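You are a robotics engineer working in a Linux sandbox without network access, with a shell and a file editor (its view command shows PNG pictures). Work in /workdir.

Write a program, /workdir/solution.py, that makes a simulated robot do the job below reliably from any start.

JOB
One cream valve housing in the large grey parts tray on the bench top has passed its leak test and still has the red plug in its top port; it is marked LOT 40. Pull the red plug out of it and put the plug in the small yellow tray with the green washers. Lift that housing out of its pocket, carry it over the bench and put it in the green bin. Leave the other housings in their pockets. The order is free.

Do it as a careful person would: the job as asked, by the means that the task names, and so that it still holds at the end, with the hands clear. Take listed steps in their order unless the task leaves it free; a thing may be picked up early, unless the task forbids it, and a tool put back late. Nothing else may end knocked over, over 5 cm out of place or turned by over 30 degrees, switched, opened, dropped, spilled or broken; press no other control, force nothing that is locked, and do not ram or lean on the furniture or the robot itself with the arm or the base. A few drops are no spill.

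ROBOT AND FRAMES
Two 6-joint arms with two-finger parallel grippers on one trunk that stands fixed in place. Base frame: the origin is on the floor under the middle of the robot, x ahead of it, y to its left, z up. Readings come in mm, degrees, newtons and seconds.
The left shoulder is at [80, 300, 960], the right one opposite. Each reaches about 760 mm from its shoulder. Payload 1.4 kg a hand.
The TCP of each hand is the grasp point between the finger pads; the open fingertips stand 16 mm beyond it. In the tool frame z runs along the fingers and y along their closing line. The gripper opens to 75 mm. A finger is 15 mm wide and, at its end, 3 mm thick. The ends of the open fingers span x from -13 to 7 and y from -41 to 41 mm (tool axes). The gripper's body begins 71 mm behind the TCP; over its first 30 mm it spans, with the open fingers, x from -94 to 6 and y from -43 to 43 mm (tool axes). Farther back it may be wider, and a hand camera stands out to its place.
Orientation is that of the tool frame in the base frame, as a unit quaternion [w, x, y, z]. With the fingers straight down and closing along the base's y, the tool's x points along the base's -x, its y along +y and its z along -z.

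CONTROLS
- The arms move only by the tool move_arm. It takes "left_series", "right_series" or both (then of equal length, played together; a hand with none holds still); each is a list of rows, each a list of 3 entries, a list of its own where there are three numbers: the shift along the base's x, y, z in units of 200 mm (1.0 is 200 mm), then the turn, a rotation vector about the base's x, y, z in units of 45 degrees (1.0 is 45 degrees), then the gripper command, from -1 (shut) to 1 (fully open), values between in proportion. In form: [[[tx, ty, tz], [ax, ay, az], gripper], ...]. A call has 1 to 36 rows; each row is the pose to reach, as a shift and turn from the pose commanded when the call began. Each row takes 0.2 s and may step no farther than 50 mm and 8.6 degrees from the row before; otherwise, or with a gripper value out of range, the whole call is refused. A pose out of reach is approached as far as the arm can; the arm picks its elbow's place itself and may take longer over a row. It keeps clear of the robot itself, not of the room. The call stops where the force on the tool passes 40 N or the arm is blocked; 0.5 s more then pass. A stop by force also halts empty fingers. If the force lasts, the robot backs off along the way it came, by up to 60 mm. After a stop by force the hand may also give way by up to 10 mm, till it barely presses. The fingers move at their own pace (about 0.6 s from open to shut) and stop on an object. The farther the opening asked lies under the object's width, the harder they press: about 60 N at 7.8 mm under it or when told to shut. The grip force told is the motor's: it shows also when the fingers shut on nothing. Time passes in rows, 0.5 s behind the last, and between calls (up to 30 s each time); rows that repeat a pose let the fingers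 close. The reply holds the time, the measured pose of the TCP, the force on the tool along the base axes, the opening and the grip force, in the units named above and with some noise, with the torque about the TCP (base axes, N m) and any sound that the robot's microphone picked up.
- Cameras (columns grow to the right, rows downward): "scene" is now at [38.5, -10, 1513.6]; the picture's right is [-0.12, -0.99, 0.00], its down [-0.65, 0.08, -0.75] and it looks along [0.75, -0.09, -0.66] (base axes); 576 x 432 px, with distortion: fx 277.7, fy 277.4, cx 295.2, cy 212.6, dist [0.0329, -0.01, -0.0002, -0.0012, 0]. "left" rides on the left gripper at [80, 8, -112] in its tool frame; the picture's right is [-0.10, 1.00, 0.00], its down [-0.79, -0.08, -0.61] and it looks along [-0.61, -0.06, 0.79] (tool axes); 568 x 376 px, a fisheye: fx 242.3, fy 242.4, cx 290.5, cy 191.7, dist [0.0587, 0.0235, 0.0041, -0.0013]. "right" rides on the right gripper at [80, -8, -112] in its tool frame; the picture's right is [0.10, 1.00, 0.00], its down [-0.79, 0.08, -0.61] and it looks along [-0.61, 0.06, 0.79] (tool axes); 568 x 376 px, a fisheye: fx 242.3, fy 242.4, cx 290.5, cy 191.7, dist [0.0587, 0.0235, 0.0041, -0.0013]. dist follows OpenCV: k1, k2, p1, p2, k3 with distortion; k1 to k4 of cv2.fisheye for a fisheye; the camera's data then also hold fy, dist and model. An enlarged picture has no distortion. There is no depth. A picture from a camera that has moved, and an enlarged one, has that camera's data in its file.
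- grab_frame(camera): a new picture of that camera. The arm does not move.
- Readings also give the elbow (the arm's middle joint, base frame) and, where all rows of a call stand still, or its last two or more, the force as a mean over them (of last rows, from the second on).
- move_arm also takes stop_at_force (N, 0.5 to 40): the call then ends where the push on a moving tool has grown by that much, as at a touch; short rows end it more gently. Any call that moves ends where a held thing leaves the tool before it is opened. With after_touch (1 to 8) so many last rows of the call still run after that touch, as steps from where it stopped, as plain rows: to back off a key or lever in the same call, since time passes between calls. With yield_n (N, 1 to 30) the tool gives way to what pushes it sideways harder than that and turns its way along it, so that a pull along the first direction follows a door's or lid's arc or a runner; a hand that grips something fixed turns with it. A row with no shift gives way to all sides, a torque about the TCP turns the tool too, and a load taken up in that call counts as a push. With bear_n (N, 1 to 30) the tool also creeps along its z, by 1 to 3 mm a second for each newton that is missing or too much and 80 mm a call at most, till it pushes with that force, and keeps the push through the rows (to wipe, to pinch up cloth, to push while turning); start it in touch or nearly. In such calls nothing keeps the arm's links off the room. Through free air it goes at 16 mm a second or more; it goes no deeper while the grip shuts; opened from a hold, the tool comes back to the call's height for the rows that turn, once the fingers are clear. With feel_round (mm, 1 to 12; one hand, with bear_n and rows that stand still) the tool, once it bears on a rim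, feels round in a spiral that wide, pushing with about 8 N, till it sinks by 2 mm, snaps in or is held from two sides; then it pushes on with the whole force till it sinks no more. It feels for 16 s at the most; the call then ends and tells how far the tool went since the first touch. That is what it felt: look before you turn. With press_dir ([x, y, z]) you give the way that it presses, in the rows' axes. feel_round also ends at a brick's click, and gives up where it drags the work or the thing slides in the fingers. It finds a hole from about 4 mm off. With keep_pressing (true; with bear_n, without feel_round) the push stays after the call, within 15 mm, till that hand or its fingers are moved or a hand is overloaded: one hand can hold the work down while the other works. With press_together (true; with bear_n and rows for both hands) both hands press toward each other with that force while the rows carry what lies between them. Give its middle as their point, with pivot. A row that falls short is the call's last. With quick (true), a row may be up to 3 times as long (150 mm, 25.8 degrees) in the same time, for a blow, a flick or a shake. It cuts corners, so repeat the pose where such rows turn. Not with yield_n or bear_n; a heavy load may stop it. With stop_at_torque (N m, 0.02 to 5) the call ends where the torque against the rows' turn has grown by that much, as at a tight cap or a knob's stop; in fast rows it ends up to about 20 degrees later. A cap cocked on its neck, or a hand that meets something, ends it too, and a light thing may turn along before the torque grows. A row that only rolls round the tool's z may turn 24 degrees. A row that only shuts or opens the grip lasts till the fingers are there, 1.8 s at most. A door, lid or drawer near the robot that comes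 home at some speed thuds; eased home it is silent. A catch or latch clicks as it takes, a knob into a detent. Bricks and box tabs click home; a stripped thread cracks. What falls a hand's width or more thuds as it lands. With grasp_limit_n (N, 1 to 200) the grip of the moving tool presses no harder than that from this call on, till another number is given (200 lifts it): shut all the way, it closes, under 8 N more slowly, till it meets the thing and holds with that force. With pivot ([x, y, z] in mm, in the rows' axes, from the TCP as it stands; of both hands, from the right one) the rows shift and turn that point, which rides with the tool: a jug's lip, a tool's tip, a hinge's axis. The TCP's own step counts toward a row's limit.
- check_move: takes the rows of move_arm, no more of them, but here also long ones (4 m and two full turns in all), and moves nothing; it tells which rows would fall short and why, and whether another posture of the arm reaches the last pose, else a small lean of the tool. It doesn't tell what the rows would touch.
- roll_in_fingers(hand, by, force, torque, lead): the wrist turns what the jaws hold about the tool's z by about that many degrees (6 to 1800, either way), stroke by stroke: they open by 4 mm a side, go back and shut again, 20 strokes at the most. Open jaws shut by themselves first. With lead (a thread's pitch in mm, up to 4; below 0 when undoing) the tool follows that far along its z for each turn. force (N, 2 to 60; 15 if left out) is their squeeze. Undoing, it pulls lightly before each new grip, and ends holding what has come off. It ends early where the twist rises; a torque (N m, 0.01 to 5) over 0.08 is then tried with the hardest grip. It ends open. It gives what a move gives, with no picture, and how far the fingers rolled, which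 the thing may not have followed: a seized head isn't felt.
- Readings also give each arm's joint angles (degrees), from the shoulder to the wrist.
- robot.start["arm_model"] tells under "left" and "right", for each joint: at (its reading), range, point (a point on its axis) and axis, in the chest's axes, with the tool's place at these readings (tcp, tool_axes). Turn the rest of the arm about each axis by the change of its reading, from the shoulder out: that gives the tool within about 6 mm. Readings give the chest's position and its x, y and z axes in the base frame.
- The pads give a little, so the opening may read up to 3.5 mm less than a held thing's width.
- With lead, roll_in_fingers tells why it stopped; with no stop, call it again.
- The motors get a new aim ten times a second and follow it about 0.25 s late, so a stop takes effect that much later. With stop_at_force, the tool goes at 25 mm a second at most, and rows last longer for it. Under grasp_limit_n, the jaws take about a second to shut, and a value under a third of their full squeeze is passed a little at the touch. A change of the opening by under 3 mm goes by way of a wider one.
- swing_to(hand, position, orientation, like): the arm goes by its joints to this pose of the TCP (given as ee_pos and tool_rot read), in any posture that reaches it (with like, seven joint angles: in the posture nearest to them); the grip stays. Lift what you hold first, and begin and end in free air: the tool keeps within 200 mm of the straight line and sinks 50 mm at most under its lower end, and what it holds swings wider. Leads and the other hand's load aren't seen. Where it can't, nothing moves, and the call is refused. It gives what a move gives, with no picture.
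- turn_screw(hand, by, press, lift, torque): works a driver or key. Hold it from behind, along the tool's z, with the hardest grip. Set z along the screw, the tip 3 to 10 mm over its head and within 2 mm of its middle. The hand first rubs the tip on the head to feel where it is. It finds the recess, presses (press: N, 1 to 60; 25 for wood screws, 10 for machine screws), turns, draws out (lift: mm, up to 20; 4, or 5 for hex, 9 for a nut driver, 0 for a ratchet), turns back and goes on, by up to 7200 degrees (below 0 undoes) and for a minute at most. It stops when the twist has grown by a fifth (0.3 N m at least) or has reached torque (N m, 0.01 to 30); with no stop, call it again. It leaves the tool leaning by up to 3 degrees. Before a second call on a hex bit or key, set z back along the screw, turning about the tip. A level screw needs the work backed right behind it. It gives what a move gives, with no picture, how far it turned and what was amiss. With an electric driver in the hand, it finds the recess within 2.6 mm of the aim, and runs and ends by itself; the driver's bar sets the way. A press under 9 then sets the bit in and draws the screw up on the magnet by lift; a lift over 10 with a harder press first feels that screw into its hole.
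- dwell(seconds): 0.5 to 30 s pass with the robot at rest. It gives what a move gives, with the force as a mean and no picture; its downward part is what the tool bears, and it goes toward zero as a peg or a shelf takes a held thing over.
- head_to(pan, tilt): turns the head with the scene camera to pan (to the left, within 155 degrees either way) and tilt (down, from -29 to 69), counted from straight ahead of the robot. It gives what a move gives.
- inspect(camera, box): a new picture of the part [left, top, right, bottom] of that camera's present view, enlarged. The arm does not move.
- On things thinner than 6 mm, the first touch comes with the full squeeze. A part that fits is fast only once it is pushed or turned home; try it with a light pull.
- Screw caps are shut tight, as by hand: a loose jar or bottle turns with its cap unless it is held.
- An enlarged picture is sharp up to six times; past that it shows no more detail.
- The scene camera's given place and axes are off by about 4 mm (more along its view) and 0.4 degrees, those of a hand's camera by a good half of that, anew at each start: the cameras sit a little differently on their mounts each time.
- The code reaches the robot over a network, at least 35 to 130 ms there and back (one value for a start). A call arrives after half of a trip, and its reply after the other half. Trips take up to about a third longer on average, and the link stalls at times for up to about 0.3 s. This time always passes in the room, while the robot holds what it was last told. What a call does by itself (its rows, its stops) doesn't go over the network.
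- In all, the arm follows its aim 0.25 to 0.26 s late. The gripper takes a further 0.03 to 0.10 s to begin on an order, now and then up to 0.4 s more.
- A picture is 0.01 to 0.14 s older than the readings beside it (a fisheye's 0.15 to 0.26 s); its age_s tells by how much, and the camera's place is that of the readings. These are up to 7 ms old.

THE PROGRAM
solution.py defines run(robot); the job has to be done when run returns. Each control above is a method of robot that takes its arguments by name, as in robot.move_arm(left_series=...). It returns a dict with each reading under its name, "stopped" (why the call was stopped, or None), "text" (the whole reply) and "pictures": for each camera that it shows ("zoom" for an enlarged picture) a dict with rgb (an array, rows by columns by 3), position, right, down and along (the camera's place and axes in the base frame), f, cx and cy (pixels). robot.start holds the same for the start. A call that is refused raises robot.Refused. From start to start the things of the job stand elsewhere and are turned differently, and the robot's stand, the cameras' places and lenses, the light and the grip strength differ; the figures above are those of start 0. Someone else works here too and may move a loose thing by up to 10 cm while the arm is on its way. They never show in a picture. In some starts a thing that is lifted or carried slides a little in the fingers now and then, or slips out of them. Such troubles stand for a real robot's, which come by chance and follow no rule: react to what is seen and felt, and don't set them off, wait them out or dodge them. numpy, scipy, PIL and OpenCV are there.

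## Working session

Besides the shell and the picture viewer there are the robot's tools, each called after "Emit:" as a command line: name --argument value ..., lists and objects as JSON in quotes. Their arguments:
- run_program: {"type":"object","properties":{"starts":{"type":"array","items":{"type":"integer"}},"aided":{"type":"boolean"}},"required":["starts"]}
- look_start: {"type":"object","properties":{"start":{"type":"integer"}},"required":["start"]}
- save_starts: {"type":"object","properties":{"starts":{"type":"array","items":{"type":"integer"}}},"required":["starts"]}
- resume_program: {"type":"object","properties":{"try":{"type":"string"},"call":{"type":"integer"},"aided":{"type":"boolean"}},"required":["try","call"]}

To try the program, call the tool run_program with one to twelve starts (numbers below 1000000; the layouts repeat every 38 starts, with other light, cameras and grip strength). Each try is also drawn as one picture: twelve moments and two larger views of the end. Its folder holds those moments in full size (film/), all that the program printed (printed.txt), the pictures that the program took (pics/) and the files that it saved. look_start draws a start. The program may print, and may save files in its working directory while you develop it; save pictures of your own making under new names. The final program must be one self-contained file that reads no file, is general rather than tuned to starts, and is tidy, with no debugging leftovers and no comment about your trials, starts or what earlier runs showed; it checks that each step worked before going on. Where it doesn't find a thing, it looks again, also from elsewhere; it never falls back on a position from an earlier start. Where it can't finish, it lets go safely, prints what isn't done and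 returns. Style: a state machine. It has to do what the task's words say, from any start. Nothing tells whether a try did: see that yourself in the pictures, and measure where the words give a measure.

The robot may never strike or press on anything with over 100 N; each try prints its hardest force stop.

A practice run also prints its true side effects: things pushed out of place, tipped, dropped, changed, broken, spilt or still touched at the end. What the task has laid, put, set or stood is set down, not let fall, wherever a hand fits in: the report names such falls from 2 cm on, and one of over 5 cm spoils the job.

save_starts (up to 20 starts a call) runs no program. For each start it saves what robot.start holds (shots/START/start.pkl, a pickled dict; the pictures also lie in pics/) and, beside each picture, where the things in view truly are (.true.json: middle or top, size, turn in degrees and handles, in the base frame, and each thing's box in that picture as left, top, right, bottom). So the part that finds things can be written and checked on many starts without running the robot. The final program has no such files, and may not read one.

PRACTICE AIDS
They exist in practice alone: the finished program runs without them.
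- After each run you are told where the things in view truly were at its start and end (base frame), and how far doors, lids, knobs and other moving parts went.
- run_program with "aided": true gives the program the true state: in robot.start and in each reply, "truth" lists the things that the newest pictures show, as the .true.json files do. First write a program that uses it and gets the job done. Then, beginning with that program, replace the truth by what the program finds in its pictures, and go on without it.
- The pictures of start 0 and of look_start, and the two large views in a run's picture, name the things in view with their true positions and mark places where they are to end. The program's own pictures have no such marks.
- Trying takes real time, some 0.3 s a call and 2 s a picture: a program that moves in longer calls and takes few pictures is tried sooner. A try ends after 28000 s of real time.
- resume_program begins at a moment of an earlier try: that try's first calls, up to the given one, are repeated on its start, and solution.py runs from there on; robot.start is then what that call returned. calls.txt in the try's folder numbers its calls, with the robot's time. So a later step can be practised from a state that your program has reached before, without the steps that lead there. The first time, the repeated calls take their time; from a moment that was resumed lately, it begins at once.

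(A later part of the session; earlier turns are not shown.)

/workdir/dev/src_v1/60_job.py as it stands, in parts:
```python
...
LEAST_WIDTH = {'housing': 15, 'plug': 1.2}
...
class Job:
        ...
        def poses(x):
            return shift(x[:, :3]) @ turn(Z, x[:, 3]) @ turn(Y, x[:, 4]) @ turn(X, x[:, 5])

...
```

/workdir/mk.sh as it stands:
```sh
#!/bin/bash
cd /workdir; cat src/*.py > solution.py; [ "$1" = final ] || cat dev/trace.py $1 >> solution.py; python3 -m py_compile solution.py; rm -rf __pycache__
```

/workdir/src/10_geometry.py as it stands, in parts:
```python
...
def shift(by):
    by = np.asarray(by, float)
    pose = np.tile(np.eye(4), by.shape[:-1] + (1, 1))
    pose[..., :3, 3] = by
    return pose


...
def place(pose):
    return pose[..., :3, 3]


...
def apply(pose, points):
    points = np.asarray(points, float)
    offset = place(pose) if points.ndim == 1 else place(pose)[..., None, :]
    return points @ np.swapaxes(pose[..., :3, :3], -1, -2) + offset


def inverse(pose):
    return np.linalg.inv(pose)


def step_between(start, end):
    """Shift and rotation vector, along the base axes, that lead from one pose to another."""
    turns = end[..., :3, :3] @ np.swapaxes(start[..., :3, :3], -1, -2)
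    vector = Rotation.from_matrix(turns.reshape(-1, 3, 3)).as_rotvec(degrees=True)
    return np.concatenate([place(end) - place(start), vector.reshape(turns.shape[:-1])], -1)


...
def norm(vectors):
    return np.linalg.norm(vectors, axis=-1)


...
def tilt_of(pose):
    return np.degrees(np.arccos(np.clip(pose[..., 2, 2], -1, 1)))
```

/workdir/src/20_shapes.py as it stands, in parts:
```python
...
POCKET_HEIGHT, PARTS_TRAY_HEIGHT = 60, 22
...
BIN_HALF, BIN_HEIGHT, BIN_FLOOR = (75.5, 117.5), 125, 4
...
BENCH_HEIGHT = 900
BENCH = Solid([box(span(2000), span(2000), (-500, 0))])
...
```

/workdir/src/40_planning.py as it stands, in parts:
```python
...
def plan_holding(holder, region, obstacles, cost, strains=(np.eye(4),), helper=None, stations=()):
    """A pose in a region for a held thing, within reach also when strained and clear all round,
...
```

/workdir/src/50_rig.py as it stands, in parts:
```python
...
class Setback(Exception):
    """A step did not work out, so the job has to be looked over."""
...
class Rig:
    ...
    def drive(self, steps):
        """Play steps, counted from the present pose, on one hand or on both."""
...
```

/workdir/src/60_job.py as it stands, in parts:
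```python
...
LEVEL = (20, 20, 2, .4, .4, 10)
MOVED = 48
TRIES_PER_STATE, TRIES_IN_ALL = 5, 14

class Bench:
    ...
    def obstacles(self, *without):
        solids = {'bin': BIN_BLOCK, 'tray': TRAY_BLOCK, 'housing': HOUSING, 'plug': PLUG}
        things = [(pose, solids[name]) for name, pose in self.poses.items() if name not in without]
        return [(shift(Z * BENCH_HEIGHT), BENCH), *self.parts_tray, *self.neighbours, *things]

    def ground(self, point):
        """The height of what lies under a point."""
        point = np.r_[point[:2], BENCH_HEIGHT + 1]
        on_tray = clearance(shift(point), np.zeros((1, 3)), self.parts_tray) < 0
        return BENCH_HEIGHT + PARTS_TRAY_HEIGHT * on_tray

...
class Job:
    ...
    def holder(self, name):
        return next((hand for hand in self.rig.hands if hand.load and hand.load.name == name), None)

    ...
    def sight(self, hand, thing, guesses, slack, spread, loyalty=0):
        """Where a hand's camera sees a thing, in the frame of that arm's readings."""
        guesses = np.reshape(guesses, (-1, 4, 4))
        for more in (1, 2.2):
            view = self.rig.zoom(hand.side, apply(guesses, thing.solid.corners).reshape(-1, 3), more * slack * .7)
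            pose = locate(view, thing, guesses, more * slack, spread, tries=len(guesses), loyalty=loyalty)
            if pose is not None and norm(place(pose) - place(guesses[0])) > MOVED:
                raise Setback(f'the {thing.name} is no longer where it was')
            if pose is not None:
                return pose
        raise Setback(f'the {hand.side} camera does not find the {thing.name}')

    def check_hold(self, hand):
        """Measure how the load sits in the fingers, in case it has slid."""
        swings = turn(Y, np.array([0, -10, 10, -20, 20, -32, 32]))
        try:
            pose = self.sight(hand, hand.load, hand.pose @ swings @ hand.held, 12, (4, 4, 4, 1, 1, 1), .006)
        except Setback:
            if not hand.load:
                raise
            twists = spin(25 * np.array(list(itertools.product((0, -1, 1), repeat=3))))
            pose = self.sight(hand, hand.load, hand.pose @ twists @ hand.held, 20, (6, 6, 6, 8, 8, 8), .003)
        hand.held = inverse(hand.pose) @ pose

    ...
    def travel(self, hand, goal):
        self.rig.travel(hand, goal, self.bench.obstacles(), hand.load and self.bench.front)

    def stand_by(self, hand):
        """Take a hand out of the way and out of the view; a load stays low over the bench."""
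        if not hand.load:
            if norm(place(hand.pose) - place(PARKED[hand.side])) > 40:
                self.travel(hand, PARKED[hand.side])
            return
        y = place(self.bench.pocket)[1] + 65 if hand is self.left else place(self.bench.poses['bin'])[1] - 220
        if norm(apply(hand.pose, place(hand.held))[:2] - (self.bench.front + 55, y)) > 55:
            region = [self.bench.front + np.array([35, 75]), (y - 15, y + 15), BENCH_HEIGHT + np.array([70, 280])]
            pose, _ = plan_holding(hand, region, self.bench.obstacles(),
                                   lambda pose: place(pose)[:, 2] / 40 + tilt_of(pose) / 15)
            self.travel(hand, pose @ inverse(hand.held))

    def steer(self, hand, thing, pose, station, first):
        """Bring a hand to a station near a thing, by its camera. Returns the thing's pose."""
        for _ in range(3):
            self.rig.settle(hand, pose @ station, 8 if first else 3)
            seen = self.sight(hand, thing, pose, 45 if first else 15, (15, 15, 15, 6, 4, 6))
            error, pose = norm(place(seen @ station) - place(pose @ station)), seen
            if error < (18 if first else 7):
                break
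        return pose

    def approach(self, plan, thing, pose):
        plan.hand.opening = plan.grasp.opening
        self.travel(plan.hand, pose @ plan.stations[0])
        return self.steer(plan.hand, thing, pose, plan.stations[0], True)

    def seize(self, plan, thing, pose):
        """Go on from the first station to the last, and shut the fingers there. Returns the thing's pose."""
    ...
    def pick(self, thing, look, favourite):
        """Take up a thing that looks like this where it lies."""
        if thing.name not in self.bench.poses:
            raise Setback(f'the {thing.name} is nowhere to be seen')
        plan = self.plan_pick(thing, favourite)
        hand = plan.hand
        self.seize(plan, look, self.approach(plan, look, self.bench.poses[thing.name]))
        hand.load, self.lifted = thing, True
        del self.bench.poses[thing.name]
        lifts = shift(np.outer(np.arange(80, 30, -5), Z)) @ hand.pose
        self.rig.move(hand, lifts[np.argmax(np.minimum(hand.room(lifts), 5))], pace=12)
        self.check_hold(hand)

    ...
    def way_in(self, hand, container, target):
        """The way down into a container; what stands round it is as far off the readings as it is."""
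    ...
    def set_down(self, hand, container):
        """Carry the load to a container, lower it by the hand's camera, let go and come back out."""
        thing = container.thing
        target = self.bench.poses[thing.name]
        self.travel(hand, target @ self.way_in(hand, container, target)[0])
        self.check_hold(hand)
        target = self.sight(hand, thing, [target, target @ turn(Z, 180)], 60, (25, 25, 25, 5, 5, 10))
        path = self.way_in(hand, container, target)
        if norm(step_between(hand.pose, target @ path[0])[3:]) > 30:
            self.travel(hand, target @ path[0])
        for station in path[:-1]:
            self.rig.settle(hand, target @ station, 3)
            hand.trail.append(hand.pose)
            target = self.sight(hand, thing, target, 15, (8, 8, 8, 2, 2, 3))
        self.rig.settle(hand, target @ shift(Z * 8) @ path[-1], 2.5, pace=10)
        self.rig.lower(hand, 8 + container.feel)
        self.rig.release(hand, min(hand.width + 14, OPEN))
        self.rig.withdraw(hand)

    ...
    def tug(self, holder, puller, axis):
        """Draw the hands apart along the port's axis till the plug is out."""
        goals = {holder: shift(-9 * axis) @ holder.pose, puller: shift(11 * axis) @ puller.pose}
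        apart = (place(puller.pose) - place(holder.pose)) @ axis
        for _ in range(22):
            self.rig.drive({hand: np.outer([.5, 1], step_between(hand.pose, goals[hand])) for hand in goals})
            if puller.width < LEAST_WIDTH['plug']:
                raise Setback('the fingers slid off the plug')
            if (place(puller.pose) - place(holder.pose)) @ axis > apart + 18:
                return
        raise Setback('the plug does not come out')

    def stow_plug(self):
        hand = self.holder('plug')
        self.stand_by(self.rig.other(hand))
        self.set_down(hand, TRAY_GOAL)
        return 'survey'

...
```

```bash
cd /workdir && python3 - <<'E'
p='/workdir/src/60_job.py'; s=open(p).read()
s=s.replace("np.r_[point[:2], BENCH_HEIGHT + 1]","np.r_[point[:2], BENCH_HEIGHT + PARTS_TRAY_HEIGHT / 2]")
s=s.replace('''            if pose is not None and norm(place(pose) - place(guesses[0])) > MOVED:
                raise Setback(f'the {thing.name} is no longer where it was')
''','')
s=s.replace('''    def check_hold(self, hand):''','''    def check_place(self, thing, seen):
        """A thing that is farther off than the readings can explain has been moved."""
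        moved = norm(place(seen) - place(self.bench.poses[thing.name]))
        if moved > READING_ERROR + 6 * sum(self.setbacks.values()):
            self.bench.poses[thing.name] = seen
            raise Setback(f'the {thing.name} is no longer where it was')

    def check_hold(self, hand):''')
s=s.replace("MOVED = 48\n","READING_ERROR = 45\n")
s=s.replace('''        self.seize(plan, look, self.approach(plan, look, self.bench.poses[thing.name]))
''','''        pose = self.approach(plan, look, self.bench.poses[thing.name])
        self.check_place(thing, pose)
        self.seize(plan, look, pose)
''')
s=s.replace('''        path = self.way_in(hand, container, target)
        if norm''','''        self.check_place(thing, target)
        path = self.way_in(hand, container, target)
        if norm''')
a=s.index("        y = place(self.bench.pocket)[1] + 65"); b=s.index("    def steer(")
s=s[:a]+'''        if hand is self.left:
            y, low = place(self.bench.pocket)[1] + 65, BENCH_HEIGHT
        else:
            y, low = place(self.bench.poses['bin'])[1] - 220, BENCH_HEIGHT + BIN_HEIGHT
        if norm(apply(hand.pose, place(hand.held))[:2] - (self.bench.front + 55, y)) > 55:
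            region = [self.bench.front + np.array([35, 75]), (y - 15, y + 15), (low + 50, low + 250)]
            pose, _ = plan_holding(hand, region, [*self.bench.obstacles(), (shift(Z * low), BENCH)],
                                   lambda pose: place(pose)[:, 2] / 40 + tilt_of(pose) / 15)
            self.travel(hand, pose @ inverse(hand.held))

'''+s[b:]
a=s.index("        for _ in range(22):"); b=s.index("    def stow_plug(")
s=s[:a]+'''        strains = {hand: np.zeros(6) for hand in goals}
        for _ in range(13):
            steps = {hand: step_between(hand.pose, goal) for hand, goal in goals.items()}
            strains = {hand: strains[hand] + step for hand, step in steps.items()}
            self.rig.drive({hand: np.outer([.5, 1], step) for hand, step in steps.items()})
            if puller.width < LEAST_WIDTH['plug']:
                raise Setback('the fingers slid off the plug')
            if (place(puller.pose) - place(holder.pose)) @ axis > apart + 18:
                return
        self.rig.drive({hand: np.outer(np.linspace(0, -1, 16), strain) for hand, strain in strains.items()})
        raise Setback('the plug does not come out')

'''+s[b:]
open(p,'w').write(s)
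E
./mk.sh; grep -h -B12 "pop" runs/016_start*/trace.txt | grep -E "grip right 0|pop" | cut -c1-40 | paste - -
```

```text
 53   55.2   grip right 0 3.2 [444,195,1	 58   60.5    TEXT ['heard: pop']
 57   56.6   grip right 0 3.2 [460,67,10	 62   62.0    TEXT ['heard: pop']
 60   55.2   grip right 0 2.8 [409,120,1	 65   60.1    TEXT ['heard: pop']
 47   46.4   grip right 0 3.2 [469,103,1	 53   52.4    TEXT ['heard: pop']
 46   46.6   grip right 0 2.9 [512,134,1	 51   52.0    TEXT ['heard: pop']
 50   47.0   grip right 0 2.7 [518,169,1	 56   52.9    TEXT ['heard: pop']
 42   42.1   grip right 0 2.9 [530,173,1	 49   49.0    TEXT ['heard: pop']
```

Emit:
run_program --starts '[2,3,4,6]' --aided true

```text
start 2: the program ran to its end; ended at 158 s after 144 calls; force stops 0; side effects: none; picture: runs/019_start2/film.png
truly, at the start (base frame, mm): valve housing middle [476.0, 113.0, 960.0], turned 0.0 degrees; red port plug middle [471.0, 113.0, 993.0], turned 0.0 degrees; yellow small parts tray middle [557.0, -93.0, 912.0], turned 92.0 degrees; green parts bin middle [448.0, -339.0, 962.0], turned -140.0 degrees; valve housing middle [476.0, 323.0, 960.0], turned 0.0 degrees; valve housing middle [476.0, 428.0, 960.0], turned 0.0 degrees; parts tray middle [525.0, 270.0, 911.0], turned 90.0 degrees; top spares drawer middle [517.0, -413.0, 762.0], slid to 0.0 (shut 0.0, open 400.0); rubber stamp middle [650.0, -435.0, 939.0], turned -90.0 degrees; top tool drawer middle [517.0, 32.0, 762.0], slid to 0.0 (shut 0.0, open 400.0)
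truly, at the end (base frame, mm): valve housing middle [451.0, -347.0, 955.0], turned 129.0 degrees; red port plug middle [568.0, -92.0, 920.0], turned -128.0 degrees; yellow small parts tray middle [557.0, -93.0, 912.0], turned 92.0 degrees; green parts bin middle [448.0, -339.0, 962.0], turned -140.0 degrees; valve housing middle [476.0, 428.0, 960.0], turned 0.0 degrees; valve housing middle [475.0, 323.0, 960.0], turned 0.0 degrees; parts tray middle [524.0, 270.0, 911.0], turned 90.0 degrees; rubber stamp middle [650.0, -435.0, 939.0], turned -90.0 degrees; top spares drawer middle [517.0, -413.0, 762.0], slid to 0.0 (shut 0.0, open 400.0)
truly, parts that move: top spares drawer slides from 0 (shut) to 400 (open) mm: 0 at the start, 0 to 0 on the way, 0 at the end; top tool drawer slides from 0 (shut) to 400 (open) mm: 0 at the start, 0 to 0 on the way, 0 at the end; second tool drawer slides from 0 (shut) to 400 (open) mm: 0 at the start, 0 to 0 on the way, 0 at the end; parts scale tare button slides from 0 (shut) to 2 (open) mm: -0 at the start, -0 to -0 on the way, -0 at the end
Done: plug in the tray, housing in the bin

start 3: the program ran to its end; ended at 65 s after 85 calls; force stops 0; side effects: none; picture: runs/019_start3/film.png
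truly, at the start (base frame, mm): valve housing middle [476.0, 163.0, 960.0], turned 0.0 degrees; red port plug middle [471.0, 163.0, 993.0], turned 0.0 degrees; yellow small parts tray middle [479.0, 5.0, 912.0], turned -11.0 degrees; green parts bin middle [482.0, -191.0, 962.0], turned -92.0 degrees; valve housing middle [476.0, 373.0, 960.0], turned 0.0 degrees; parts tray middle [525.0, 320.0, 911.0], turned 90.0 degrees; top spares drawer middle [517.0, -363.0, 762.0], slid to 0.0 (shut 0.0, open 400.0); valve housing middle [476.0, 478.0, 960.0], turned 0.0 degrees; fibre sealing washer middle [454.0, 31.0, 905.0], turned -11.0 degrees; top tool drawer middle [517.0, 82.0, 762.0], slid to 0.0 (shut 0.0, open 400.0); fibre sealing washer middle [445.0, -7.0, 908.0], turned -11.0 degrees; fibre sealing washer middle [474.0, -2.0, 905.0], turned -11.0 degrees; fibre sealing washer middle [512.0, 16.0, 908.0], turned -11.0 degrees; rubber stamp middle [650.0, -385.0, 939.0], turned -90.0 degrees; second spares drawer middle [511.0, -363.0, 589.0], slid to 0.0 (shut 0.0, open 400.0); fibre sealing washer middle [503.0, -23.0, 905.0], turned -11.0 degrees
truly, at the end (base frame, mm): valve housing middle [463.0, 215.0, 972.0], turned 10.0 degrees; red port plug middle [453.0, 216.0, 1004.0], turned 10.0 degrees; yellow small parts tray middle [479.0, 5.0, 912.0], turned -11.0 degrees; green parts bin middle [482.0, -191.0, 962.0], turned -92.0 degrees; valve housing middle [476.0, 478.0, 960.0], turned 0.0 degrees; valve housing middle [475.0, 373.0, 960.0], turned 0.0 degrees; parts tray middle [524.0, 320.0, 911.0], turned 90.0 degrees; rubber stamp middle [650.0, -385.0, 939.0], turned -90.0 degrees; ink pad middle [695.0, -520.0, 908.0], turned -90.0 degrees
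truly, parts that move: top spares drawer slides from 0 (shut) to 400 (open) mm: 0 at the start, 0 to 0 on the way, 0 at the end; top tool drawer slides from 0 (shut) to 400 (open) mm: 0 at the start, 0 to 0 on the way, 0 at the end; second spares drawer slides from 0 (shut) to 400 (open) mm: 0 at the start, 0 to 0 on the way, 0 at the end; second tool drawer slides from 0 (shut) to 400 (open) mm: 0 at the start, 0 to 0 on the way, 0 at the end
pull_plug: there is no place where the hands can meet
pull_plug: there is no place where the hands can meet
pull_plug: there is no place where the hands can meet
pull_plug: there is no place where the hands can meet
pull_plug: there is no place where the hands can meet
Not done: the plug is still in the housing; the plug was not seen in the yellow tray; the housing was not seen in the green bin

start 4: the program ran to its end; ended at 172 s after 168 calls; force stops 0; side effects: none; picture: runs/019_start4/film.png
truly, at the start (base frame, mm): valve housing middle [526.0, 213.0, 960.0], turned 0.0 degrees; red port plug middle [521.0, 213.0, 993.0], turned 0.0 degrees; yellow small parts tray middle [609.0, 27.0, 912.0], turned -107.0 degrees; green parts bin middle [561.0, -194.0, 962.0], turned 88.0 degrees; valve housing middle [526.0, 423.0, 960.0], turned 0.0 degrees; parts tray middle [575.0, 370.0, 911.0], turned 90.0 degrees; top spares drawer middle [567.0, -313.0, 762.0], slid to 0.0 (shut 0.0, open 400.0); valve housing middle [526.0, 528.0, 960.0], turned 0.0 degrees; top tool drawer middle [567.0, 132.0, 762.0], slid to 0.0 (shut 0.0, open 400.0); fibre sealing washer middle [601.0, 62.0, 908.0], turned -107.0 degrees; second spares drawer middle [561.0, -313.0, 589.0], slid to 0.0 (shut 0.0,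 open 400.0); rubber stamp middle [700.0, -335.0, 939.0], turned -90.0 degrees; fibre sealing washer middle [603.0, 33.0, 905.0], turned -107.0 degrees; fibre sealing washer middle [638.0, 49.0, 905.0], turned -107.0 degrees; second tool drawer middle [561.0, 132.0, 589.0], slid to 0.0 (shut 0.0, open 400.0); fibre sealing washer middle [616.0, -7.0, 908.0], turned -107.0 degrees
truly, at the end (base frame, mm): valve housing middle [581.0, -189.0, 955.0], turned -178.0 degrees; red port plug middle [609.0, 34.0, 919.0], turned -100.0 degrees; yellow small parts tray middle [609.0, 27.0, 912.0], turned -107.0 degrees; green parts bin middle [561.0, -194.0, 962.0], turned 89.0 degrees; valve housing middle [526.0, 528.0, 960.0], turned 0.0 degrees; valve housing middle [525.0, 423.0, 960.0], turned 0.0 degrees; parts tray middle [575.0, 370.0, 911.0], turned 90.0 degrees
truly, parts that move: top spares drawer slides from 0 (shut) to 400 (open) mm: 0 at the start, 0 to 0 on the way, 0 at the end; top tool drawer slides from 0 (shut) to 400 (open) mm: 0 at the start, 0 to 0 on the way, 0 at the end; second spares drawer slides from 0 (shut) to 400 (open) mm: 0 at the start, 0 to 0 on the way, 0 at the end; second tool drawer slides from 0 (shut) to 400 (open) mm: 0 at the start, 0 to 0 on the way, 0 at the end; parts scale tare button slides from 0 (shut) to 2 (open) mm: -0 at the start, -0 to -0 on the way, -0 at the end
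Done: plug in the tray, housing in the bin

start 6: the program ran to its end; ended at 201 s after 216 calls; force stops 0; side effects: none; picture: runs/019_start6/film.png
truly, at the start (base frame, mm): valve housing middle [576.0, 163.0, 960.0], turned 0.0 degrees; red port plug middle [571.0, 163.0, 993.0], turned 0.0 degrees; yellow small parts tray middle [558.0, -61.0, 912.0], turned -81.0 degrees; green parts bin middle [514.0, -285.0, 962.0], turned 176.0 degrees; valve housing middle [576.0, 373.0, 960.0], turned 0.0 degrees; valve housing middle [576.0, 478.0, 960.0], turned 0.0 degrees; parts tray middle [625.0, 320.0, 911.0], turned 90.0 degrees; fibre sealing washer middle [533.0, -31.0, 905.0], turned -81.0 degrees; fibre sealing washer middle [535.0, -33.0, 908.0], turned -81.0 degrees; fibre sealing washer middle [574.0, -28.0, 905.0], turned -81.0 degrees
truly, at the end (base frame, mm): valve housing middle [527.0, -280.0, 955.0], turned -107.0 degrees; red port plug middle [566.0, -70.0, 919.0], turned -80.0 degrees; yellow small parts tray middle [558.0, -61.0, 912.0], turned -81.0 degrees; green parts bin middle [514.0, -285.0, 962.0], turned 175.0 degrees; valve housing middle [575.0, 478.0, 960.0], turned 0.0 degrees; valve housing middle [575.0, 373.0, 960.0], turned 0.0 degrees; parts tray middle [624.0, 320.0, 911.0], turned 90.0 degrees
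truly, parts that move: top tool drawer slides from 0 (shut) to 400 (open) mm: 0 at the start, 0 to 0 on the way, 0 at the end; second tool drawer slides from 0 (shut) to 400 (open) mm: 0 at the start, 0 to 0 on the way, 0 at the end; top spares drawer slides from 0 (shut) to 400 (open) mm: 0 at the start, 0 to 0 on the way, 0 at the end; parts scale tare button slides from 0 (shut) to 2 (open) mm: -0 at the start, -0 to -0 on the way, -0 at the end
pick_housing: the housing slipped out of the left hand
Done: plug in the tray, housing in the bin
```

```bash
cd /workdir && ls && wc -l src/*.py && ls runs | tail -20
```

```text
dev
mk.sh
pics
runs
shots
solution.py
src
start0
tab.py
  105 src/10_geometry.py
  156 src/20_shapes.py
  232 src/30_vision.py
  212 src/40_planning.py
  217 src/50_rig.py
  471 src/60_job.py
 1393 total
013_start9
014_start0
015_start2
015_start30
015_start35
015_start5
016_start1
016_start2
016_start3
016_start4
016_start5
016_start6
016_start7
016_start8
017_start3
018_start3
019_start2
019_start3
019_start4
019_start6
```

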